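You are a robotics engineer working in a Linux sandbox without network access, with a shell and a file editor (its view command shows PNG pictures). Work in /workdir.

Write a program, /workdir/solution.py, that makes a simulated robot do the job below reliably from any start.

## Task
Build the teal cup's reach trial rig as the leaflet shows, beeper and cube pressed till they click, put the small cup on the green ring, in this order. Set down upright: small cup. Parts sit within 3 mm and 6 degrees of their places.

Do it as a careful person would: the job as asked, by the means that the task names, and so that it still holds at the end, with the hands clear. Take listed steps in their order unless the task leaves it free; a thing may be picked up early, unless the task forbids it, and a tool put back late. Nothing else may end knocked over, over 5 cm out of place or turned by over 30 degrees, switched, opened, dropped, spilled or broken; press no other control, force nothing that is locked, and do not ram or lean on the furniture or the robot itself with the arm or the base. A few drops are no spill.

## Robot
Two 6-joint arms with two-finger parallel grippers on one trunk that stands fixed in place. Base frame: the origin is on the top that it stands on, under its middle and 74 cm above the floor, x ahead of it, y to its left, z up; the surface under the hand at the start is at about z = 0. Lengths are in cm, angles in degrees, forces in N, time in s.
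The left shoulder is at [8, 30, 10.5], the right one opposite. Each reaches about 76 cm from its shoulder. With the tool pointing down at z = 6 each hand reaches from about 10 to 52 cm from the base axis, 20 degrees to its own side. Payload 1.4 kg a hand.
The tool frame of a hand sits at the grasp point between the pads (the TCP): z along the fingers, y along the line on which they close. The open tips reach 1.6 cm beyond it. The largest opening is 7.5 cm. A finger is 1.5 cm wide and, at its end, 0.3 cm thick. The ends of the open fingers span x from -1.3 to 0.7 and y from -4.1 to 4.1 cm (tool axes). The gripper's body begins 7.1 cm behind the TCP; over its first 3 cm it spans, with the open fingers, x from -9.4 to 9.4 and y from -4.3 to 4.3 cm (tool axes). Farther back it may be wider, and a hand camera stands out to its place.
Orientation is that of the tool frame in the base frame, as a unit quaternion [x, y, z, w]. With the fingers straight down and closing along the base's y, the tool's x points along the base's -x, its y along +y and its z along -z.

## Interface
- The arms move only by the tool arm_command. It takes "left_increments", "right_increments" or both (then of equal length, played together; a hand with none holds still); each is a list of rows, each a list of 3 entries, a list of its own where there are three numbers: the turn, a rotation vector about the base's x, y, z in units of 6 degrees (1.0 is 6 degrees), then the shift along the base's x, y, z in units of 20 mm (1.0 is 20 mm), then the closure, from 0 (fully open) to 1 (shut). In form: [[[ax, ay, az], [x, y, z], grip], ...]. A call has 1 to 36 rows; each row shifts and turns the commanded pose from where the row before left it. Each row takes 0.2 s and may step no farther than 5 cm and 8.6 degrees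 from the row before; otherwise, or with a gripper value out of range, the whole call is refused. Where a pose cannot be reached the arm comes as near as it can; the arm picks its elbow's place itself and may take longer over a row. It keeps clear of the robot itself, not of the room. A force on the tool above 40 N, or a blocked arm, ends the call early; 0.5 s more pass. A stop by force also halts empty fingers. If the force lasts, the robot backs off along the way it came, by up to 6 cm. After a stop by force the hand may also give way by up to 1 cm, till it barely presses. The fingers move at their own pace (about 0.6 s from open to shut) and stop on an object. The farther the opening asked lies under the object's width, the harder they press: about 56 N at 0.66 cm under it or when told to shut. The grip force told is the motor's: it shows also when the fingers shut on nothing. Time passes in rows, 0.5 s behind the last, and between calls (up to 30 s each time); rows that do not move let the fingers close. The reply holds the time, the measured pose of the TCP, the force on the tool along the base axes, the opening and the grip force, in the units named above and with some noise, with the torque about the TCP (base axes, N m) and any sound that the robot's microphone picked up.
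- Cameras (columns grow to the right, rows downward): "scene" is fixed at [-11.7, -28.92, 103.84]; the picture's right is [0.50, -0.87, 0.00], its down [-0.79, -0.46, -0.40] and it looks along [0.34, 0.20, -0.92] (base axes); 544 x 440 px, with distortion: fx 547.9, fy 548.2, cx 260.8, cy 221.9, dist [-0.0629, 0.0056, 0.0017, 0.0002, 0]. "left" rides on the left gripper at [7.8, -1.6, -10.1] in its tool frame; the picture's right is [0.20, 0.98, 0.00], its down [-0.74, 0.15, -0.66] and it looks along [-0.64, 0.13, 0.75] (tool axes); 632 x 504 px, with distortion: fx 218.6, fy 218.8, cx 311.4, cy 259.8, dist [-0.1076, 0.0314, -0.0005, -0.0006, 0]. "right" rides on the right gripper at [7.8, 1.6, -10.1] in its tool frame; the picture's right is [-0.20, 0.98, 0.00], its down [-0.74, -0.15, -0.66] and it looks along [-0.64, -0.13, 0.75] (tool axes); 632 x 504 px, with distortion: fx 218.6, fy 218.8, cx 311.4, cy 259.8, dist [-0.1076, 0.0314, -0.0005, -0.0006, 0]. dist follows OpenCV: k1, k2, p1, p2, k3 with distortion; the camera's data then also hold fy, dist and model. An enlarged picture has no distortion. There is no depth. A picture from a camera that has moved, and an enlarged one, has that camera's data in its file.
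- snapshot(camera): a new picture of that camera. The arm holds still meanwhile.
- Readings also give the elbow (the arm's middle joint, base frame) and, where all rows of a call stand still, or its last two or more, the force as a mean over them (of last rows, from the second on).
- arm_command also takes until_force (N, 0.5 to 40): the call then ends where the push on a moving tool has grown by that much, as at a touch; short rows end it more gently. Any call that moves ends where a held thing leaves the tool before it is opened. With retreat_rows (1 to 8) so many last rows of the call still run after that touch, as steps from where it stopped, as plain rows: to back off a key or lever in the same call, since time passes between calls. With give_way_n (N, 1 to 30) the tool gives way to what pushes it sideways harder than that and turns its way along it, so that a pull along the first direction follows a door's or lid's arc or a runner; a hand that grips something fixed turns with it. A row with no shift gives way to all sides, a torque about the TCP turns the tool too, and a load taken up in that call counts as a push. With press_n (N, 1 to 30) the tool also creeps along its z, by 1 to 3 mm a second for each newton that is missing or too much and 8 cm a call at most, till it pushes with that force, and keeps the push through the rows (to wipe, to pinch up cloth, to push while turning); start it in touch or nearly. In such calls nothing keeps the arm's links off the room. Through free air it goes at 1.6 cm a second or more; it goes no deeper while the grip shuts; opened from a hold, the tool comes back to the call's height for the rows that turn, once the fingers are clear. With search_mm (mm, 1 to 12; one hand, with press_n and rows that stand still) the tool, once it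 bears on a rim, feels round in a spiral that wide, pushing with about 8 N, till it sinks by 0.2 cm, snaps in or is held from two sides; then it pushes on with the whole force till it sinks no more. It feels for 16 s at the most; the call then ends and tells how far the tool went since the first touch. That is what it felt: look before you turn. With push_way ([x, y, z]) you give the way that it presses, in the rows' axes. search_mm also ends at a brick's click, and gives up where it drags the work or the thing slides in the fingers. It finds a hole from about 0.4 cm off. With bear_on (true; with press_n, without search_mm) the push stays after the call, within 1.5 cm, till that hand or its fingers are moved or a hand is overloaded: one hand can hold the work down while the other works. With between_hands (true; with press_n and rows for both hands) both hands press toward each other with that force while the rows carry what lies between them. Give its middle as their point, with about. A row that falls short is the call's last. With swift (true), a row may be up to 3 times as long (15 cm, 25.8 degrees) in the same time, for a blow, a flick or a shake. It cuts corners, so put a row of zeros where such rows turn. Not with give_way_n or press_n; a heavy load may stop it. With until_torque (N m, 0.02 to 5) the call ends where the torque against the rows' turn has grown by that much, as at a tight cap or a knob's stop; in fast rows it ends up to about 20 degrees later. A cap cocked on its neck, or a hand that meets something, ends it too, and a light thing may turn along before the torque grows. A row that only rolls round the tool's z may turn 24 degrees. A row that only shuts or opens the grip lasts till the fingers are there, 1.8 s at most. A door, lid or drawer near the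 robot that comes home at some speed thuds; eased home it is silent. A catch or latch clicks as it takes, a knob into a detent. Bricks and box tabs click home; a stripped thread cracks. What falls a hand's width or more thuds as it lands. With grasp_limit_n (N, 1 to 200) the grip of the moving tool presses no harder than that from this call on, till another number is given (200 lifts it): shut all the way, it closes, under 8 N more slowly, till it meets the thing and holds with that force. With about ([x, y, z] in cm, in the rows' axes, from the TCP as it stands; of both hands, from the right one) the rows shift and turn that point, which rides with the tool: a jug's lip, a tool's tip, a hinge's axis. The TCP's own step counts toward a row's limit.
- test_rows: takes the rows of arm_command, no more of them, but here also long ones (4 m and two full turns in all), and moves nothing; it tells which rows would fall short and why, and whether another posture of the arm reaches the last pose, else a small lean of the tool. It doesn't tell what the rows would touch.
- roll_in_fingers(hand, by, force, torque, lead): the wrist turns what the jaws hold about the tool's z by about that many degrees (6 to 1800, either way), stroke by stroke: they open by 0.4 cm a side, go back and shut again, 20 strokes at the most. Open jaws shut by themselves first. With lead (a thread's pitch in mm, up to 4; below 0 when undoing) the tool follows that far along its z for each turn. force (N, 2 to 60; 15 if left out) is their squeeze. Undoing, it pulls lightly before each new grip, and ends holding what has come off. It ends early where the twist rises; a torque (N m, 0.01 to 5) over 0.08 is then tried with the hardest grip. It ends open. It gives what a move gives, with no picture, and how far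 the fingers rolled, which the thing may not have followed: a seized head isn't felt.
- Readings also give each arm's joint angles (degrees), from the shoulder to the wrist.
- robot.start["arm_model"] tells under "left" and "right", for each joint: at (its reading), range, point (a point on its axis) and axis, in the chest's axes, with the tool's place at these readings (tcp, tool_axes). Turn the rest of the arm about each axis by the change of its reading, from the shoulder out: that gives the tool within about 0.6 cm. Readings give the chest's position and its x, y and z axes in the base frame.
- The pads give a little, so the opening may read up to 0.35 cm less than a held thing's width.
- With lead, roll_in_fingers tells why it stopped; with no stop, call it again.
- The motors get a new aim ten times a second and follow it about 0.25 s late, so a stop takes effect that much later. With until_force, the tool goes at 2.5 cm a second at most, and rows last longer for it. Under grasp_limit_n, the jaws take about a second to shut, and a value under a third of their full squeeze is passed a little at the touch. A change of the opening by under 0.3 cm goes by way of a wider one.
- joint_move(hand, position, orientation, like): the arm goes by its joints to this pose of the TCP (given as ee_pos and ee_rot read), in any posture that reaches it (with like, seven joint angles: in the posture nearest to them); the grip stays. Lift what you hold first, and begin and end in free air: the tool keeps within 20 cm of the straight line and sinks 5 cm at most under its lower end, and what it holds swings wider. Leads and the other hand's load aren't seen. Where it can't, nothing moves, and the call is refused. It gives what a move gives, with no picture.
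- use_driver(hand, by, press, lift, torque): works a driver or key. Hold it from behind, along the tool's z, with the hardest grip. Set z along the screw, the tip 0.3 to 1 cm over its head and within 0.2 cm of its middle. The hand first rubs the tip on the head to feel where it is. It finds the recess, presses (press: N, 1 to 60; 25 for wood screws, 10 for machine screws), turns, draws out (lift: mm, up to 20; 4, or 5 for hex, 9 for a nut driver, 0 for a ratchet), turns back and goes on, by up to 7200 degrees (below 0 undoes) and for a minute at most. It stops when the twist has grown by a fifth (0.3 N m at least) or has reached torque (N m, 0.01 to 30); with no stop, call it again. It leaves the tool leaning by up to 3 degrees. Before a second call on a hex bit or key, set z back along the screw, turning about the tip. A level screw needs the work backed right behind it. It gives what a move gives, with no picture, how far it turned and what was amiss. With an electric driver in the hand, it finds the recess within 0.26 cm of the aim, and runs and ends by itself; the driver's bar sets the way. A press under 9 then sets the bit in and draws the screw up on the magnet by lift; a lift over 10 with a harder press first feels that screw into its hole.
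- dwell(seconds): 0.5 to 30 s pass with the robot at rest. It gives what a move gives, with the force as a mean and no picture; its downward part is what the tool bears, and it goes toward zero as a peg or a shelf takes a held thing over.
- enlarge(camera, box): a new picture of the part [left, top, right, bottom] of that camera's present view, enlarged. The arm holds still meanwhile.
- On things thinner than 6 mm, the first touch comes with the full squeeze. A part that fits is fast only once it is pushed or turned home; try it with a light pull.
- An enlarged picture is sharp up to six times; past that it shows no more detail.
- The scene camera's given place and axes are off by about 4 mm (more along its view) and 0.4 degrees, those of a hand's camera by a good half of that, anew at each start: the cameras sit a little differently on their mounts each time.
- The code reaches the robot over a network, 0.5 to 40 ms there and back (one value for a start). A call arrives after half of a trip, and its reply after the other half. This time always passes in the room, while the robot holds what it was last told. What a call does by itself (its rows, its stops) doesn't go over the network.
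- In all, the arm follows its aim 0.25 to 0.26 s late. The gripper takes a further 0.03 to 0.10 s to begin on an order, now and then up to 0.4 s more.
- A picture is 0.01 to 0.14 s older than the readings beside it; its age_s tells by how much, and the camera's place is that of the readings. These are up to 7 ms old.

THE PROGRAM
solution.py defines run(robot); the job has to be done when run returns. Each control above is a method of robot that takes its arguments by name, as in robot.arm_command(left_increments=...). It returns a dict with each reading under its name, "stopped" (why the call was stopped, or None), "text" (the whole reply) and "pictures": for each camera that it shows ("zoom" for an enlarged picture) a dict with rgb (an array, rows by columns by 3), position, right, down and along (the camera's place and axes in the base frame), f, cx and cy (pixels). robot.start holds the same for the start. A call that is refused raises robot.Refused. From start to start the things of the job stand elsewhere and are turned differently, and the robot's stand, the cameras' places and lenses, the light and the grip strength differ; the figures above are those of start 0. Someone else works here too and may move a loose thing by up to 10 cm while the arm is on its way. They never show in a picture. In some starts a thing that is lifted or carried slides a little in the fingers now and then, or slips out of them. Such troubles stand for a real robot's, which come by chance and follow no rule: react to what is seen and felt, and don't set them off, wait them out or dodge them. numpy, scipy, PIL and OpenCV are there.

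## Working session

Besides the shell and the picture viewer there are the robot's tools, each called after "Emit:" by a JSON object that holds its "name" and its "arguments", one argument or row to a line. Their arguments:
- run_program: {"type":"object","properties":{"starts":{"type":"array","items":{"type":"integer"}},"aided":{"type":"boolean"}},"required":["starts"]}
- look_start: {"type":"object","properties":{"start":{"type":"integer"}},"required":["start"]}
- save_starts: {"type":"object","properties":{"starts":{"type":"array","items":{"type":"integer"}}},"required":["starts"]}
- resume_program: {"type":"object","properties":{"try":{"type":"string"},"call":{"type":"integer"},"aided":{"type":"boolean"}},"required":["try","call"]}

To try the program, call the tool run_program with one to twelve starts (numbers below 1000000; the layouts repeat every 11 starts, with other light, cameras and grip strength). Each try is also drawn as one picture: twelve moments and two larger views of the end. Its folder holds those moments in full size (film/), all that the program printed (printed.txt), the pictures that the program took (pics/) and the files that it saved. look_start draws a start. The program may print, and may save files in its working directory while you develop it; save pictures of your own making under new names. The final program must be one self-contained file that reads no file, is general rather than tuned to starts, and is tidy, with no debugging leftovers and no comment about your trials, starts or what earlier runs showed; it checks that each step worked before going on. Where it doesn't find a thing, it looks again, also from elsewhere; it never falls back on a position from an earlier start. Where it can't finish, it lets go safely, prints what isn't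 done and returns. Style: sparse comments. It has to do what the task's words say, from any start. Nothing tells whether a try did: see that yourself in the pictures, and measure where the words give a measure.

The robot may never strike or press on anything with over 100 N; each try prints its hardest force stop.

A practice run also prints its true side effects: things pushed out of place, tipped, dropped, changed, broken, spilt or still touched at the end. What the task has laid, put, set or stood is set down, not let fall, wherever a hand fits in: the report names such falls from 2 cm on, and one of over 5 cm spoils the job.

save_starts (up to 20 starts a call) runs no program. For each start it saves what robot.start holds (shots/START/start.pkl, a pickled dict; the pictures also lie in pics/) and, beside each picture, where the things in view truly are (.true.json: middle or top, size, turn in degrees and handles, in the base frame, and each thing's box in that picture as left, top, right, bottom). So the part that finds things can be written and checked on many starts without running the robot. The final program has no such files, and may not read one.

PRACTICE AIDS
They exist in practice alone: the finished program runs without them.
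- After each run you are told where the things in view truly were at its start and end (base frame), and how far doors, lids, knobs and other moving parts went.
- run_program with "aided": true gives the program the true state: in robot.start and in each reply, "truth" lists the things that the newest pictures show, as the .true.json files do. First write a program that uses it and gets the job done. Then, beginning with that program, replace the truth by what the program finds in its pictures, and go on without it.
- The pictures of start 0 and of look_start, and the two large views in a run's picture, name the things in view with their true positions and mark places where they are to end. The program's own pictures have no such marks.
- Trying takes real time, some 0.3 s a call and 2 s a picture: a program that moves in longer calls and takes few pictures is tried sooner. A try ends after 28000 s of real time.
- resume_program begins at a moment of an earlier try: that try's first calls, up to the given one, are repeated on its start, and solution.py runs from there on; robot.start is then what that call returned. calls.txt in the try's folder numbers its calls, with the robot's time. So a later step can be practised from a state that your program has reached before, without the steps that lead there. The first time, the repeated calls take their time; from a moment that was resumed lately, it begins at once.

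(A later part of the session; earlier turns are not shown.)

```bash
cd /workdir && cat src/d_arm.py src/e_world.py
```

```text
# ---------------------------------------------------------------- the arm

JOINTS = [0, 1, 3, 4, 5, 6]
TRAIL = np.array([0.16, 0.15, 0.45, 0.34, 0.33, 0.31])      # degrees by which friction lets a joint trail its command
SHOULDER_TRAIL = np.array([0, 0.06, 0, 0, 0, 0])            # and more for each N m on the shoulder
DROOP = np.array([0, 0, -0.3, 0.15, 0, 0])                  # degrees to be added to a command in any case
STIFFNESS = np.array([80, 80, 80, 10, 10, 10]) * DEG        # N m per degree
LOADS = np.triu(np.tile([1.3, 1.0, 0.5, 1.0], (4, 1))) * 0.0981

# What the readings don't show: joint offsets, sag per N m, the foot's place, and a remainder that changes with posture.
OFFSET, SAG, FOOT, REST = slice(0, 6), slice(6, 10), slice(10, 16), slice(16, 22)
ERROR_MEAN = np.r_[np.zeros(6), 0.05, -0.1, 0.6, 0.65, np.zeros(12)]
ERROR_SIGMA = np.r_[np.full(6, 2.0), 0.15, 0.2, 0.4, 0.5, spread(0.5, 0.7), spread(0.15, 0.35)]


def reading_pose(reply, hand="right"):
    T = frame(reply[hand + "_ee_pos"])
    T[:3, :3] = Rotation.from_quat(reply[hand + "_ee_rot"]).as_matrix()
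    return T


def increments(poses, closure):
    steps = twist_between(poses[:-1], poses[1:])
    return [[(step[3:] / DEG / 6).tolist(), (step[:3] / 2).tolist(), float(closure)] for step in steps]


class Kinematics:
    """Joint angles are in degrees, as read; all methods also take stacks of them."""

    def __init__(self, start):
        model, chest = start["arm_model"]["right"], np.array(start["chest position"])
        self.home = np.array(model["at"])[JOINTS]
        self.low, self.high = (np.array(model["range"])[JOINTS] + [1.2, -1.2]).T
        self.points, self.axes = np.array(model["point"])[JOINTS] + chest, np.array(model["axis"])[JOINTS]
        self.axes /= norm(self.axes)[:, None]
        self.tool = frame(np.array(model["tcp"]) + chest)
        self.tool[:3, :3] = Rotation.from_matrix(np.transpose(model["tool_axes"])).as_matrix()
        self.error = ERROR_MEAN.copy()

    def chain(self, q):
        """The joints' places and axes, and the tool's pose, as the robot reckons them."""
        links = np.zeros(q.shape + (4, 4)) + np.eye(4)
        links[..., :3, :3] = turn(self.axes * (q - self.home)[..., None] * DEG)
        links[..., :3, 3] = self.points - apply(links, self.points)
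        for j in range(1, 6):
            links[..., j, :, :] = links[..., j - 1, :, :] @ links[..., j, :, :]
        return apply(links, self.points), (links[..., :3, :3] @ self.axes[..., None])[..., 0], links[..., 5, :, :] @ self.tool

    def torque(self, q):
        """What the arm's weight puts on its four middle joints."""
        points, axes, T = self.chain(q)
        masses = np.concatenate([(points[..., 1:4, :] + points[..., 2:5, :]) / 2, apply(T, [-4, 0, -12])[..., None, :]], -2)
        levers = masses[..., None, :, :] - points[..., 1:5, None, :]
        return ((np.cross(UP, levers) * axes[..., 1:5, None, :]).sum(-1) * LOADS).sum(-1)

    def true_chain(self, q, error=None):
        """The joints' places and axes, and the tool's pose, where they really are."""
        error = self.error if error is None else error
        bent = q + error[..., OFFSET]
        bent[..., 1:5] += error[..., SAG] * self.torque(q)
        points, axes, T = self.chain(bent)
        foot = nudged(frame(self.points[0]), error[..., FOOT]) @ frame(-self.points[0])
        return apply(foot[..., None, :, :], points), axes @ np.swapaxes(foot[..., :3, :3], -1, -2), nudged(foot @ T, error[..., REST])

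    def pose(self, q, error=None):
        return self.true_chain(q, error)[2]

    @staticmethod
    def jacobian(points, axes, at):
        return np.swapaxes(np.concatenate([np.cross(axes, at[..., None, :] - points), axes], -1), -1, -2) * DEG

    def solve(self, targets, tip=(0, 0, 0), start=None):
        """Joint angles for tool poses, and how far they miss. Out of reach, the tool leans to keep its point tip in place."""
        shift = frame(tip)
        targets = targets @ shift
        if start is None:
            way = targets[..., :2, 3] - self.points[0, :2]
            bearing = np.arctan2(way[..., 1], way[..., 0]) / DEG
            yaw = np.arctan2(-targets[..., 0, 1], targets[..., 1, 1]) / DEG
            start = np.stack(np.broadcast_arrays(bearing, 20.0, 90.0, 70.0, 90.0, wrap(bearing - yaw)), -1)
        q = np.clip(start + np.zeros(targets.shape[:-2] + (6,)), self.low, self.high)
        weight = np.array([1, 1, 1, 2.5, 2.5, 6])
        for _ in range(25):
            points, axes, T = self.true_chain(q)
            miss = twist_between(T @ shift, targets)
            J = self.jacobian(points, axes, apply(T, tip)) * weight[:, None]
            push = ((miss * weight)[..., None] * J).sum(-2)
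            free = ~((q >= self.high) & (push > 0) | (q <= self.low) & (push < 0))
            J = J * free[..., None, :]
            step = np.linalg.solve(np.swapaxes(J, -1, -2) @ J + 1e-5 * np.eye(6), (push * free)[..., None])[..., 0]
            if np.abs(step).max() < 0.005:
                break
            q = np.clip(q + step / np.maximum(1, np.abs(step).max(-1, keepdims=True) / 20), self.low, self.high)
        return q, norm(miss[..., :3]) + 10 * norm(miss[..., 3:])


class Arm(Kinematics):
    """Moves the right arm, allowing for the friction in its soft joints."""

    SUBSETS = (np.arange(1, 64)[:, None] >> np.arange(6)) & 1

    def __init__(self, robot):
        super().__init__(robot.start)
        self.robot, self.closure, self.clicked, self.snags = robot, 0.0, False, []
        self.read(robot.start)
        self.aim, self.bias = self.q.copy(), DROOP

    def read(self, reply):
        """Joint angles from all the rounded readings together."""
        q = np.array(reply["right_joint angles"])[JOINTS]
        points, axes, T = self.chain(q)
        noise = spread(0.012, 0.06)
        J = self.jacobian(points, axes, T[:3, 3]) / noise[:, None]
        self.q = q + np.linalg.solve(J.T @ J + np.eye(6) / 0.035 ** 2, J.T @ (twist_between(T, reading_pose(reply)) / noise))
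        self.opening, self.stopped = reply["right_grip_width"], reply.get("stopped")
        self.clicked |= any(word in str(reply.get("heard")) for word in ("snap", "click"))

    @property
    def now(self):
        return self.pose(self.q)

    def command(self, aims, stride=3.0, rests=1, **options):
        """Leads the commanded joint angles through aims."""
        rows = [self.aim]
        for aim in aims:
            between = self.chain(np.linspace(rows[-1], aim, 9))[2]
            steps = twist_between(between[:-1], between[1:])
            count = np.ceil(8 * max(norm(steps[:, :3]).max() / stride, norm(steps[:, 3:]).max() / DEG / min(7.5, 2.5 * stride), 1e-6))
            rows.extend(np.linspace(rows[-1], aim, int(count) + 1)[1:])
        rows = np.array(rows + rows[-1:] * rests)
        for first in range(0, len(rows) - 1, 36):
            part = rows[first:first + 37]
            self.read(self.robot.arm_command(right_increments=increments(self.chain(part)[2], self.closure), **options))
            self.aim = part[-1]
            if self.stopped:
                self.aim = self.q + self.bias
                return

    def follow(self, path, stride=3.0, free=True, rests=1, learning=0.6):
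        """Moves through joint angles, with each command far enough ahead to overcome friction."""
        path = np.clip(path, self.low, self.high)
        steps = np.diff(np.vstack([self.q, path]), axis=0)
        leads = np.sign(steps) * (np.abs(steps) > 0.02) * (TRAIL + SHOULDER_TRAIL * np.abs(self.torque(path)[:, :1]))
        self.command(path + self.bias + leads, stride, rests)
        if not free:
            return
        if self.stopped:
            raise Trouble(f"the arm was stopped: {self.stopped}")
        self.bias = self.bias + learning * np.clip(path[-1] - self.q, -1, 1) * (leads[-1] != 0)
        if np.abs(self.bias).max() > 2 or norm(twist_between(self.now, self.pose(path[-1]))[:3]) > 1.5:
            self.snags.append(self.q)
            self.bias = DROOP
            raise Trouble("the arm was held up")

    def back_off(self, height):
        """Rises into free air, where the readings tell anew what the motors are aiming at."""
        self.straight(raised(self.now, height), stride=1.0, free=False)
        self.aim = self.q + self.bias

    def straight(self, target, tip=(0, 0, 0), stride=1.5, free=True):
        """Moves the tool's point tip along a straight line."""
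        start = self.now @ frame(tip)
        twist = twist_between(start, target @ frame(tip))
        count = int(np.ceil(max(norm(twist[:3]) / stride, norm(twist[3:]) / DEG / 4, 1e-6)))
        shares = np.r_[0.05 / max(norm(twist[:3]), 0.5), np.arange(1, count + 1) / count]
        poses = nudged(start, shares[:, None] * twist) @ inverse(frame(tip))
        self.follow(self.solve(poses, tip, self.q)[0], 1.2 * stride, free)

    def nudge(self, target, tip, tolerance, free=True):
        """One step toward a nearby pose by the fewest joints that will do, since each joint that slips adds scatter."""
        points, axes, T = self.true_chain(self.q)
        miss = twist_between(T @ frame(tip), target @ frame(tip)) / tolerance
        J = self.jacobian(points, axes, apply(T, tip)) / tolerance[:, None] * self.SUBSETS[:, None]
        steps = np.linalg.solve(np.swapaxes(J, 1, 2) @ J + 0.05 * np.eye(6), (miss @ J)[..., None])[..., 0]
        steps = np.clip(self.q + steps, self.low, self.high) * self.SUBSETS - self.q * self.SUBSETS
        cost = norm(miss - (J @ steps[..., None])[..., 0]) ** 2 + 0.07 ** 2 * (J ** 2).sum((1, 2))
        self.follow([self.q + steps[cost.argmin()]], 0.5, free, rests=3, learning=0.35)

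    def settle(self, target, tip, tolerance, tries=7):
        """Works the tool to within tolerance of a nearby pose, or of the nearest that it can reach."""
        target = self.pose(self.solve(target, tip, self.q)[0])
        for attempt in range(tries + 1):
            miss = norm(twist_between(self.now @ frame(tip), target @ frame(tip)) / tolerance)
            if miss < 1 + 0.1 * attempt or attempt == tries or self.clicked:
                return
            self.nudge(target, tip, tolerance)

    def push(self, force, tip, seconds=0.4):
        """Bears on what the tool's point tip touches with that force, and with none in other directions."""
        points, axes, T = self.true_chain(self.q)
        torque = np.asarray(force) @ self.jacobian(points, axes, apply(T, tip))[:3] / DEG / 100
        aim = np.clip(self.q + self.bias + torque / STIFFNESS, self.low - 1, self.high + 1)
        self.command([aim], 1.0, int(seconds / 0.2))

    def jaws(self, opening, **options):
        self.closure = np.clip(1 - opening / 7.5, 0, 1)
        self.command([], rests=2, **options)


# ---------------------------------------------------------------- what is where

ANCHORS = {"base": slice(22, 25), "board": slice(25, 28)}
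PLANAR = [0, 1, 5]
WORK_AREA = np.array([[7.0, -75.0], [41.0, 28.0]])
IN_HAND = spread([0.15, 0.03, 0.15], [0.3, 1.5, 0.3])
ENOUGH = dict(base=0.5, board=0.0, beeper=0.4, post=0.35, screen=0.4, rail=0.4, cube=0.35, cup=0.25)
CONVINCING = 0.2
RESTS = dict(beeper=(0, 180, 90), post=(0, 90, 65, 45), cube=(0, 90), cup=(0, 90))     # tilts at which a part may come to lie
SAME_OUTLINE = dict(beeper=[(180, 0)], cup=[(180, 0)], cube=[(180, 0), (90, 0), (90, 90), (90, 180), (90, 270)])


def planar(shift, yaw):
    return spread([shift, shift, 0], [0, 0, yaw])


class World:
    """The things on the table and the arm's errors, kept up to date by a Kalman filter on fits to hand camera pictures."""

    def __init__(self, robot, arm):
        self.robot, self.arm = robot, arm
        self.things, self.held, self.grip = {}, None, None
        self.covariance = np.diag(np.r_[ERROR_SIGMA, np.full(6, 1e-4)] ** 2)
        self.last_q, self.views = arm.q, [View(robot.start["pictures"]["right"])]
        self.eye = inverse(reading_pose(robot.start)) @ self.views[0].told

    @property
    def camera(self):
        return self.arm.now @ self.eye

    def calibrate(self, views):
        """Finds where the camera really sits on the hand, from the fingers in its pictures."""
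        tool, solids = tool_frame((0, 0, 50)), hand_shape(self.arm.opening, paint="dark")
        fingers = Thing("fingers", tool, solids[:2] + solids[3:5] + solids[6:])
        fit = Fit(views, tool @ self.eye, [fingers], [fingers], {"camera": np.diag(spread(0.2, 0.2))}, {}).search().refine()
        if fit.support(fingers)[0] > 0.3:
            self.eye = inverse(tool) @ fit.camera

    def take(self, thing, grasp):
        """The pads centre a thing and square it; only within their plane does it keep its offset from the grasp."""
        offset = twist_between(inverse(grasp), inverse(self.arm.now) @ thing.pose)
        thing.carrier, self.held, self.grip = "camera", thing, nudged(inverse(grasp), offset * [1, 0, 1, 0, 1, 0])

    def leave(self, carrier=None):
        self.carry()
        self.held.carrier, self.held = carrier, None

    def carry(self):
        if self.held:
            self.held.pose = self.arm.now @ self.grip

    def put(self, thing, pose):
        for rider in self.things.values():
            if rider.carrier is thing:
                rider.pose = pose @ inverse(thing.pose) @ rider.pose
        thing.pose = pose

    def unsettle(self, name, shift, yaw):
        self.covariance[ANCHORS[name], ANCHORS[name]] += np.diag(planar(shift, yaw)[PLANAR] ** 2)

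    def ground(self, place):
        for name, top in (("board", BOARD_TOP), ("base", PLATE_TOP)):
            under = self.things.get(name)
            if under and (np.abs(apply(inverse(under.pose), place)[:2]) < under.high[:2]).all():
                return top
        return 0.0

    def standing(self, thing):
        return frame((*thing.centre[:2], self.ground(thing.centre)), yaw_of(thing.pose))

    def snapshot(self):
        kept = 0.97 * np.exp(-norm(self.arm.q - self.last_q) / 30)
        self.arm.error[REST] *= kept
        self.covariance[REST] *= kept
        self.covariance[:, REST] *= kept
        self.covariance[REST, REST] += np.diag((1 - kept ** 2) * ERROR_SIGMA[REST] ** 2)
        self.last_q, self.views = self.arm.q, [View(self.robot.snapshot(camera="right")["pictures"]["right"])]

    def enlarge(self, points):
        """Adds an enlarged picture of these points to the latest snapshot."""
        view = self.views[0]
        pixels = np.clip(view.project(apply(inverse(self.camera), points)), 0, view.size)
        low, high = pixels.min(0), pixels.max(0)
        size = view.size * np.clip(((high - low + 24) / view.size).max(), 0.2, 0.7)
        corner = np.clip((low + high - size) / 2, 0, view.size - size)
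        reply = self.robot.enlarge(camera="right", box=[int(v) for v in (*corner, *(corner + size))])
        self.views.append(View(reply["pictures"]["zoom"]))

    def hand(self):
        return Thing("hand", self.arm.now, hand_shape(self.arm.opening, 0.08), "camera")

    def fit(self, used, own):
        """A fit to the latest pictures, ready to be run, with the filter's doubts as its shared errors."""
        self.carry()
        root = np.linalg.cholesky(self.covariance + 1e-12 * np.eye(28))
        probes = self.arm.pose(np.tile(self.arm.q, (22, 1)), self.arm.error + 1e-4 * np.eye(22)) @ self.eye
        shared = {"camera": twist_between(self.camera, probes).T / 1e-4 @ root[:22]}
        shared.update({self.things[name]: np.eye(6)[:, PLANAR] @ root[rows] for name, rows in ANCHORS.items() if name in self.things})
        fit = Fit(self.views, self.camera, [*self.things.values(), self.hand()], used, shared, own)
        fit.root = root
        return fit

    def accept(self, fit):
        self.arm.error = self.arm.error + fit.root[:22] @ fit.state[:28]
        self.arm.error[REST] += twist_between(self.arm.now, fit.camera @ inverse(self.eye))
        self.covariance = fit.root @ np.linalg.inv(fit.information)[:28, :28] @ fit.root.T
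        if self.held:
            self.grip = inverse(self.arm.now) @ self.held.pose

    @staticmethod
    def margin(fit, thing):
        """By how much the pictures show more of a thing than is needed to believe in it."""
        share, count = fit.support(thing)
        return share - ENOUGH[thing.kind] if count > 8 else -1.0

    def confirm(self, needed, own, helpers=(), wider=None, search=True):
        """Refits things near where they should be, with the wider doubts too if the match is poor.

        If the pictures don't bear them out, nothing is changed and the answer is False.
        """
        best = 0.0, None, None
        for doubts in [own, {**own, **wider}] if wider else [own]:
            fit = self.fit([*needed, *helpers], doubts)
            fit = fit.search().refine() if search else fit.refine((8, 5, 3, 2))
            margin = min(self.margin(fit, thing) for thing in needed)
            if margin > best[0]:
                best = margin + 0.05, fit, fit.state
            fit.undo()
            if margin > CONVINCING:
                break
        _, fit, state = best
        if fit:
            fit.set(state)
            self.accept(fit)
        return fit is not None

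    def take_bearings(self, without=None):
        """Corrects the camera's pose by the things that are still where they were."""
        marks = [t for t in self.things.values() if t is not self.held and t.kind != "cup"]
        marks = [t for t in marks if without is None or without not in (t, t.carrier)]
        fit = self.fit(marks, {t: planar(0.05, 0.3) for t in marks if t.kind not in ANCHORS}).search().refine()
        share, count = np.transpose([fit.support(t) for t in marks])
        if share @ count > 0.45 * max(count.sum(), 40):
            self.accept(fit)
        else:
            fit.undo()

    def in_hand(self, scale=1.0):
        """The ways in which the held thing may have shifted between the pads."""
        axes = self.arm.now[:3, :3]
        return np.block([[axes, np.cross(axes.T, axes @ self.grip[:3, 3]).T], [np.zeros((3, 3)), axes]]) * IN_HAND * scale

    def follow_slide(self):
        """Finds in the latest snapshot how far the held thing has slid down between the pads."""
        first, down, results = self.grip, self.arm.now[2, :3] * [-1, 0, -1], []
        for slide in 0.3 * np.arange(-1, 11):
            self.grip = frame(slide * down) @ first
            fit = self.fit([self.held], {self.held: self.in_hand(0.8)}).refine((4, 2))
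            share, count = fit.support(self.held)
            results.append((share * (count > 8) - 0.04 * (slide != 0), slide))
        share, slide = max(results)
        self.grip = frame(slide * down * (share > 0.7 * ENOUGH[self.held.kind])) @ first
        self.carry()

    def tell_faces(self, thing):
        """Tips the model of a thing over if, with the same outline, the pictures bear that out better. True if they do."""
        poses, scores = [thing.pose] + [thing.pose @ thing.tipped(*way) for way in SAME_OUTLINE.get(thing.kind, [])], []
        for pose in poses:
            thing.pose = pose
            share, count = self.fit([thing], {thing: spread(0.05, 0.5)}).refine((3, 2)).support(thing)
            scores.append((share - ENOUGH[thing.kind]) * count)
        best = np.argmax(scores) if max(scores) > 1.03 * scores[0] + 1 else 0
        thing.pose = poses[best]
        return best > 0

    def guesses(self, thing, group, tilts):
        """Poses of a thing that the colours in the snapshot suggest, for each of these tilts."""
        others = [t for t in self.things.values() if t not in group and t.carrier is not thing and t.kind not in ANCHORS]
        maps = paint_maps(self.views[0], self.camera, others + [self.hand()])
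        bounds = np.c_[WORK_AREA, [0, 0 if thing.kind in ANCHORS else PLATE_TOP], [-180, 180]]
        for rest in map(thing.at_rest, tilts):
            at_origin = [Thing(t.name, rest @ inverse(thing.pose) @ t.pose) for t in group]
            for pose in likely_poses(self.views[0], self.camera, maps, at_origin, *bounds, 5):
                ray = apply(pose @ rest, thing.middle) - self.camera[:3, 3]
                ground = 0 if thing.kind in ANCHORS else self.ground(pose[:3, 3])
                yield frame(ray * (ground - pose[2, 3]) / ray[2]) @ pose @ rest

    def seek(self, thing, group=None):
        """Searches the whole snapshot for a thing, or for the group of things that stand on it."""
        group = group or [thing]
        poses, covariance = {t: t.pose for t in self.things.values()}, self.covariance.copy()
        if thing.kind in ANCHORS:
            self.unsettle(thing.name, 0.8, 3.0)
            own, least = {t: planar(0.1, 0.5) for t in group if t is not thing}, 0.0
        else:
            own, least = {thing: spread([0.8, 0.8, 0.4], [3, 3, 6]) if thing.strayed else planar(0.8, 6.0)}, 0.1
        best = -1.0, None, None
        for pose in self.guesses(thing, group, RESTS.get(thing.kind, [0]) if thing.strayed else [0]):
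            self.put(thing, pose)
            fit = self.fit(group + [thing], own).search().refine()
            margins = np.array([self.margin(fit, t) for t in group])
            if (margins > least).mean() > 0.5 and np.median(margins) > best[0]:
                best = np.median(margins), fit, fit.state
            for t, old in poses.items():
                t.pose = old
            if best[0] > CONVINCING:
                break
        _, fit, state = best
        if not fit:
            self.covariance = covariance
            return False
        fit.set(state)
        self.accept(fit)
        return True
```

```bash
cd /workdir && cat src/f_plan.py debug.py
```

```text
# ---------------------------------------------------------------- keeping clear

ROUND = ("beeper", "cup")
# Middle and half sizes of what is not surveyed: the robot's own feet and mast, the table, and its far side.
FIXTURES = [((0, 0, 0), (5.5, 5.5, 3)), ((0, 0, 0), (2, 2, 90)), ((6, -30, 0), (4.5, 4.5, 12)), ((6, 30, 0), (6, 6, 40)),
            ((0, 0, -5), (200, 200, 5)), ((60, 0, 0), (19, 200, 8)), ((65, 0, 0), (20, 200, 27))]
UPPER_ARM_RADIUS = 3.6


def hand_balls(opening):
    """The gripper and its camera as balls in the tool frame: x, y, z, radius."""
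    balls = [(x, y, -7.7, 1.6) for x in (-8.5, -5.9, -3.1, -0.5) for y in (-3, 0, 3)]
    balls += [(-8, 0, -10, 2.2), (-4.4, 0, -11, 3.4), (-4.4, 0, -14, 3.6), (-4.4, 0, -17.5, 4.0)]
    balls += [(8.4, 1.7, -10.8, 2.6), (4.5, 1.2, -11.2, 1.2), (2.3, 0.8, -11.4, 1.2), (0, 0.5, -11.7, 1.2)]
    for z in (1.35, 0.4, -0.8, -2.0, -3.2, -4.4, -5.8):
        front, inner, outer = (np.interp(-z, -FINGER[:, 0], FINGER[:, k]) for k in (1, 3, 4))
        radius = max(0.25, (outer - inner) / 2)
        heel = np.interp(z, (-4.8, 1.56), (-9.9, -0.5))
        balls += [(x, side * (opening / 2 + inner + radius), z, radius) for side in (-1, 1)
                  for x in np.linspace(front - radius, heel + radius, int((front - heel) / 1.6) + 2)]
    return np.array(balls)


def hull_points(thing):
    counts = np.ceil((thing.high - thing.low) / 1.8).astype(int) + 1
    points = np.stack(np.meshgrid(*map(np.linspace, thing.low, thing.high, counts)), -1).reshape(-1, 3)
    points = points[((points == thing.low) | (points == thing.high)).any(1)]
    if thing.kind in ROUND:
        points[:, :2] /= np.maximum(1, norm(points[:, :2]) / thing.high[0])[:, None]
    return points


class Planner:
    def __init__(self, arm, world):
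        self.arm, self.world = arm, world

    def boxes(self, without):
        """Obstacles as boxes: frames, half sizes and the rounding of their upright edges."""
        boxes = [(frame(middle), half, 0) for middle, half in FIXTURES]
        for thing in self.world.things.values():
            if thing is not self.world.held and thing is not without:
                for part in thing.solids if thing.kind in ANCHORS else [thing]:
                    low, high = (thing.low, thing.high) if part is thing else (part.corners.min(0), part.corners.max(0))
                    rounded = thing.kind in ROUND or isinstance(part, Tube)
                    boxes.append((thing.pose @ frame((low + high) / 2), (high - low) / 2, rounded * (high - low)[0] / 2))
        return [np.array(column, np.float32) for column in zip(*boxes)]

    def clearances(self, q, opening, without=None):
        """For a stack of postures, how far the arm and what it holds stay from each obstacle."""
        balls = hand_balls(opening)
        if self.world.held:
            load = apply(self.world.grip, hull_points(self.world.held))
            balls = np.vstack([balls, np.c_[load, np.zeros(len(load))]])
        points, _, T = self.arm.true_chain(q)
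        links = np.concatenate([np.linspace(points[:, 2], points[:, 3], 6, axis=1), points[:, 4:5]], 1)
        centres = np.concatenate([apply(T[:, None], balls[:, :3]), links], 1).astype(np.float32)
        radii = np.r_[balls[:, 3], np.full(links.shape[1], 3.8)]
        gaps = []
        for pose, half, rounding in zip(*self.boxes(without)):
            out = np.abs((centres - pose[:3, 3]) @ pose[:3, :3]) - half
            side = np.hypot(*np.maximum(out[..., :2] + rounding, 0).T).T - rounding + np.minimum(out[..., :2].max(-1) + rounding, 0)
            gap = np.hypot(np.maximum(side, 0), np.maximum(out[..., 2], 0)) + np.minimum(np.maximum(side, out[..., 2]), 0)
            gaps.append((gap - radii).min(1))
        upper_arm, out = points[:, 2:3] - points[:, 1:2], centres[:, :len(balls)] - points[:, 1:2]
        along = np.clip((out * upper_arm).sum(-1) / norm(upper_arm) ** 2, 0, 1)
        gaps.append((norm(out - along[..., None] * upper_arm) - UPPER_ARM_RADIUS - balls[:, 3]).min(1))
        return np.transpose(gaps)

    def rate(self, poses, opening, tip=(0, 0, 0), without=None):
        """Postures for tool poses, and a cost for falling short, nearing a joint's limit or crowding something."""
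        q, miss = self.arm.solve(poses, tip)
        margin = np.minimum(q - self.arm.low, self.arm.high - q)
        gaps = self.clearances(q.reshape(-1, 6), opening, without).reshape(miss.shape + (-1,))
        crowding = (np.maximum(1.3 - gaps, 0) ** 2).sum(-1) + 20 * np.maximum(0.15 - gaps, 0).max(-1)
        crowding += sum(2 * np.exp(-(norm(q - snag) / 20) ** 2) for snag in self.arm.snags)
        return q, 3 * miss + (np.maximum(1 - margin / 8, 0) ** 2).sum(-1) + crowding

    def route(self, goal, opening):
        """Joint angles that lead to goal clear of everything: straight there if possible, else by one or two detours."""
        start = self.arm.q
        needed = np.minimum(self.clearances(np.array([start, goal]), opening).min(0), 1.8) - 0.2

        def shortfall(path):
            ends = np.vstack([start, path])
            samples = np.vstack([np.linspace(a, b, int(np.abs(b - a).max() / 2) + 3) for a, b in zip(ends, ends[1:])])
            return (needed - self.clearances(samples, opening)).max()

        best = shortfall([goal]), [goal]
        if best[0] <= 0:
            return best[1]
        random = np.random.default_rng(4)
        shares = np.sort(random.choice([0, 0, 0.25, 0.5, 0.75, 1, 1], (400, 2)), axis=1)
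        poses = self.arm.pose(start + shares[..., None] * (goal - start))
        scale = random.uniform(0.1, 1, (400, 1, 1))
        shifts = (random.normal(size=(400, 1, 6)) + 0.4 * random.normal(size=(400, 2, 6))) * scale * spread([7, 7, 0], [0, 0, 15])
        shifts[..., 2] = np.maximum(random.uniform(8, 27, (400, 1)) - poses[..., 2, 3], 0)
        vias, _ = self.arm.solve(nudged(poses, shifts), start=start + shares[..., None] * (goal - start))
        paths = np.concatenate([vias, np.tile(goal, (400, 1, 1))], 1)
        free = (self.clearances(vias.reshape(-1, 6), opening) >= needed).all(1).reshape(-1, 2).all(1)
        length = norm(np.diff(paths, axis=1, prepend=np.tile(start, (400, 1, 1)))).sum(1)
        for path in paths[free][np.argsort(length[free])]:
            best = min(best, (shortfall(path), path), key=lambda pair: pair[0])
            if best[0] <= 0:
                break
        if best[0] > 0.7:
            raise Trouble("no clear way was found for the arm")
        return best[1]

    def viewpoints(self, spot):
        """Postures from which the hand camera looks down on a spot, best first and each from another side."""
        poses = np.array([tool_frame((0, 0, height + spot[2] / 2), yaw, lean)
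                          for yaw in range(-90, 121, 30) for lean in (-10, 0, 15, 30, 45) for height in (17.5, 21)])
        eyes, rays = apply(poses, self.world.eye[:3, 3]) - spot[2] * UP, poses[:, :3, :3] @ np.array([-0.2, 0, 1])
        poses[:, :2, 3] = spot[:2] - (eyes - rays * eyes[:, 2:] / rays[:, 2:])[:, :2]
        q, cost = self.rate(poses, self.arm.opening)
        cost = (cost + norm(q - self.arm.q) / 150 + norm(rays[:, :2]) + 0.5 * np.abs(poses[:, 0, 1])).reshape(8, -1)
        q = q.reshape(8, -1, 6)[np.arange(8), cost.argmin(1)]
        return q[np.argsort(cost.min(1))]

    def free_spots(self, thing, count=12):
        """Level places between the things of the job with the most room round them."""
        places = np.array([t.place for t in self.world.things.values() if t is not thing])
        grid = np.stack(np.meshgrid(np.arange(14, 31), np.arange(places[:, 1].min(), places[:, 1].max()), [0]), -1).reshape(-1, 3)
        around = (norm(thing.high[:2]) + 1) * np.array([(0, 0, 0), (1, 0, 0), (0, 1, 0), (-1, 0, 0), (0, -1, 0)])
        heights = np.array([[self.world.ground(point) for point in spot + around] for spot in grid])
        grid = (grid + heights[:, :1] * UP)[np.ptp(heights, axis=1) == 0]
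        room = np.full(len(grid), np.inf)
        for pose, half, _ in zip(*self.boxes(thing)):
            gap = norm(np.maximum(np.abs(apply(inverse(pose), grid)) - half, 0)[:, :2])
            room = np.minimum(room, np.where(pose[2, 3] + half[2] > grid[:, 2] + 0.1, gap, np.inf))
        spots = []
        for spot in grid[np.argsort(-room)][:(room > norm(around[1])).sum()]:
            if len(spots) < count and all(norm(spot - other) > 5 for other in spots):
                spots.append(spot)
        return spots


# ================= DEBUG (not part of the final program)
import pickle, time, traceback, sys
np.set_printoptions(precision=2, suppress=True, linewidth=200)
LOG = []; STATE = dict(n=0, call=0, truth=None, job=None, pic=0)
def _draw(fit, k):
    v = fit.views[k]; im = v.rgb[:, :, ::-1].astype('u1').copy()
    for o in fit.found:
        if o.view is v:
            good = (o.quality > 0.3) & (np.abs(o.error()) < 1.2)
            for p, g in zip(o.pixels, good):
                cv2.circle(im, tuple(np.rint(p * 16).astype(int)), 14, (0, 255, 0) if g else (255, 0, 255), -1, cv2.LINE_AA, 4)
    return im
SEEN = {}
def _truth(out):
    STATE['truth'] = out['truth']; job = STATE['job']; held = job and job.world.held
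    names = dict(base='trial base', post='slotted post', screen='orange screen', rail='top rail', cube='marker cube', beeper='blue beeper', cup='small cup')
    for t in out['truth']:
        if 'centre' not in t: continue
        c = np.array(t['centre']); old = SEEN.setdefault(t['name'], [])
        if held and names[held.kind] == t['name']: STATE['was'] = t['name'], STATE['call']
        recent = STATE.get('was', (0, 0))[0] == t['name'] and STATE['call'] - STATE['was'][1] < 4
        if not recent and len(old) > (t['name'] == 'slotted post') and min(norm(c - o) for o in old) > 0.45: print('   !! MOVED', STATE['call'], t['name'], old[-1], '->', c, t.get('yaw'), t.get('tilt'))
        old.append(c)
class Spy:
    def __init__(s, r): s.r = r; s.start = r.start; s.Refused = r.Refused
    def __getattr__(s, name):
        f = getattr(s.r, name)
        def g(**kw):
            out = f(**kw); STATE['call'] += 1
            if out.get('truth'): _truth(out)
            if 'right_contact_force' in out: STATE['reply'] = out
            LOG.append((name, kw, {k: v for k, v in out.items() if k != 'pictures'}))
            extra = [l for l in out.get('text', '').split('\n') if l and not l.startswith(('time', 'left', 'right', 'chest', 'taken')) and 'times; it has' not in l]
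            if extra or out.get('stopped'): print('   !!', STATE['call'], name, out.get('stopped'), extra)
            return out
        return g
def _wrap(cls, name, after, before=None):
    f = getattr(cls, name)
    def g(s, *a, **k):
        pre = before(s, *a, **k) if before else None
        out = f(s, *a, **k); after(s, out, pre, *a, **k); return out
    setattr(cls, name, g)
def _rel(job):
    t = job.world.held
    if not t: return ''
    job.world.carry(); S = job.seat(t); d = apply(inverse(S), t.place)
    tw = twist_between(S, t.pose)
    return f'rel {d} tilt {t.pose[:2, 2] / DEG} yaw {wrap(yaw_of(t.pose) - yaw_of(S), PARTS[t.kind].period):.1f}' if norm(d[:2]) < 2 else ''
def _cmd(s, out, pre, aims, *a, **k):
    LOG.append(('state', s.aim.copy(), s.q.copy(), s.bias.copy(), pre))
    if VERBOSE: print(f'    [{STATE["call"]}] {sys._getframe(3).f_code.co_name if sys._getframe(2).f_code.co_name=="follow" else sys._getframe(2).f_code.co_name} at {s.now[:3,3]} lead {s.aim - s.q} F {np.array(STATE['reply']['right_contact_force'])} w {s.opening} {_rel(STATE["job"])}')
_wrap(Arm, 'command', _cmd, lambda s, *a, **k: (s.aim.copy(), s.q.copy()))
def _refine(s, out, pre, *a, **k):
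    if STATE.get('quiet'): return
    STATE['n'] += 1
    txt = ' '.join(f'{s.things[k].name}:{s.support(s.things[k])[0]:.2f}/{s.support(s.things[k])[1]:.0f}' for k in s.used)
    tw = twist_between(s.first['camera'], s.camera)
    print(f'  fit{STATE["n"]} [{STATE["call"]}] v{len(s.views)} {txt} dcam {tw[:3]} {tw[3:] / DEG}')
    cv2.imwrite(f'fit{STATE["n"]:03d}.jpg', _draw(s, len(s.views) - 1))
_wrap(Fit, 'refine', _refine)
def _accept(s, out, pre, fit):
    if s.held and norm(twist_between(pre, s.grip) / spread(0.45, 4)) > 1: print('   !! SLID', s.held.name, twist_between(pre, s.grip) / spread(1, 1))
    if s.held: print('     grip', s.grip[:3, 3], 'd', twist_between(pre, s.grip) / spread(1, 1), _rel(STATE['job']))
_wrap(World, 'accept', _accept, lambda s, fit: s.grip)
def _snap(s, out, pre):
    a = s.arm; LOG.append(('world', STATE['call'], dict(q=a.q.copy(), error=a.error.copy(), cov=s.covariance.copy(), eye=s.eye, opening=a.opening, grip=s.grip, held=s.held and s.held.name,
        things={n: (t.pose, getattr(t.carrier, 'name', t.carrier)) for n, t in s.things.items()})))
_wrap(World, 'snapshot', _snap)
def _say(tag):
    def f(s, *a, **k): print(f'== {tag} {a[0].name if a else ""} call {STATE["call"]} t={STATE["reply"]["time"]} cpu={time.process_time():.0f}')
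    return f
def _placed(s, out, pre, t):
    S = s.seat(t); print('   placed', t.name, apply(inverse(S), t.place), t.pose[:2, 2] / DEG, 'err', s.arm.error[:10])
    if t.name.split()[0] == STOP_AFTER and (t.kind != 'post' or all(s.things[n].carrier is s.things['base'] for n in s.sockets)): raise SystemExit
_wrap(Job, 'pick', lambda *a, **k: None, _say('pick')); _wrap(Job, 'place', lambda *a, **k: None, _say('place')); _wrap(Job, 'mount', _placed)
_wrap(Job, 'insert', lambda s, out, pre, *a: print('   inserted', out))
_wrap(Job, 'set_down', lambda s, out, pre, *a: print('   inserted', out))
_wrap(Job, 'recover', lambda *a, **k: None, lambda s, t: print('   !! recover', t.name, STATE['call']))
_wrap(Job, 'look_at', lambda *a, **k: None, lambda s, *a: print('   !! look_at', STATE['call']) if s.sockets else None)
def _slide(s, out, pre):
    STATE['quiet'] = False; d = norm(s.grip[:3, 3] - pre[:3, 3])
    if d > 0.1: print('   !! SCAN', STATE['call'], s.held.name, round(d, 1))
_wrap(World, 'follow_slide', _slide, lambda s: (STATE.update(quiet=True), s.grip)[1])
_wrap(Job, 'find', lambda *a, **k: None, lambda s, t: print('   !! find', t.name))
def _surveyed(s, *a, **k): print({n: (t.place.round(1).tolist(), round(yaw_of(t.pose))) for n, t in s.things.items()})
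_wrap(Job, 'survey', _surveyed)
_wrap(Job, 'choose_grasp', lambda s, out, pre, t: print('   grasp yaw', round(np.arctan2(-(t.pose @ out)[0, 1], (t.pose @ out)[1, 1]) / DEG), 'lean', round(-np.arcsin(out[2, 0]) / DEG)))
_wrap(Job, '__init__', lambda s, *a, **k: STATE.update(job=s))
_run = run
def run(robot):
    out = sys.stdout; sys.stdout = open('debug.txt', 'w'); end = 'OK'
    try: _run(Spy(robot))
    except SystemExit: pass
    except Exception as e: traceback.print_exc(file=sys.stdout); end = repr(e)
    finally:
        pickle.dump((LOG, {k: v for k, v in robot.start.items() if k != 'pictures'}), open('log.pkl', 'wb'))
        sys.stdout.close(); sys.stdout = out; print(end, ''.join(l[:120] for l in open('debug.txt') if ('!!' in l or 'trying again' in l or l.startswith(('Stopped', 'Not in'))) and 'heard: snap' not in l)[:700])
```

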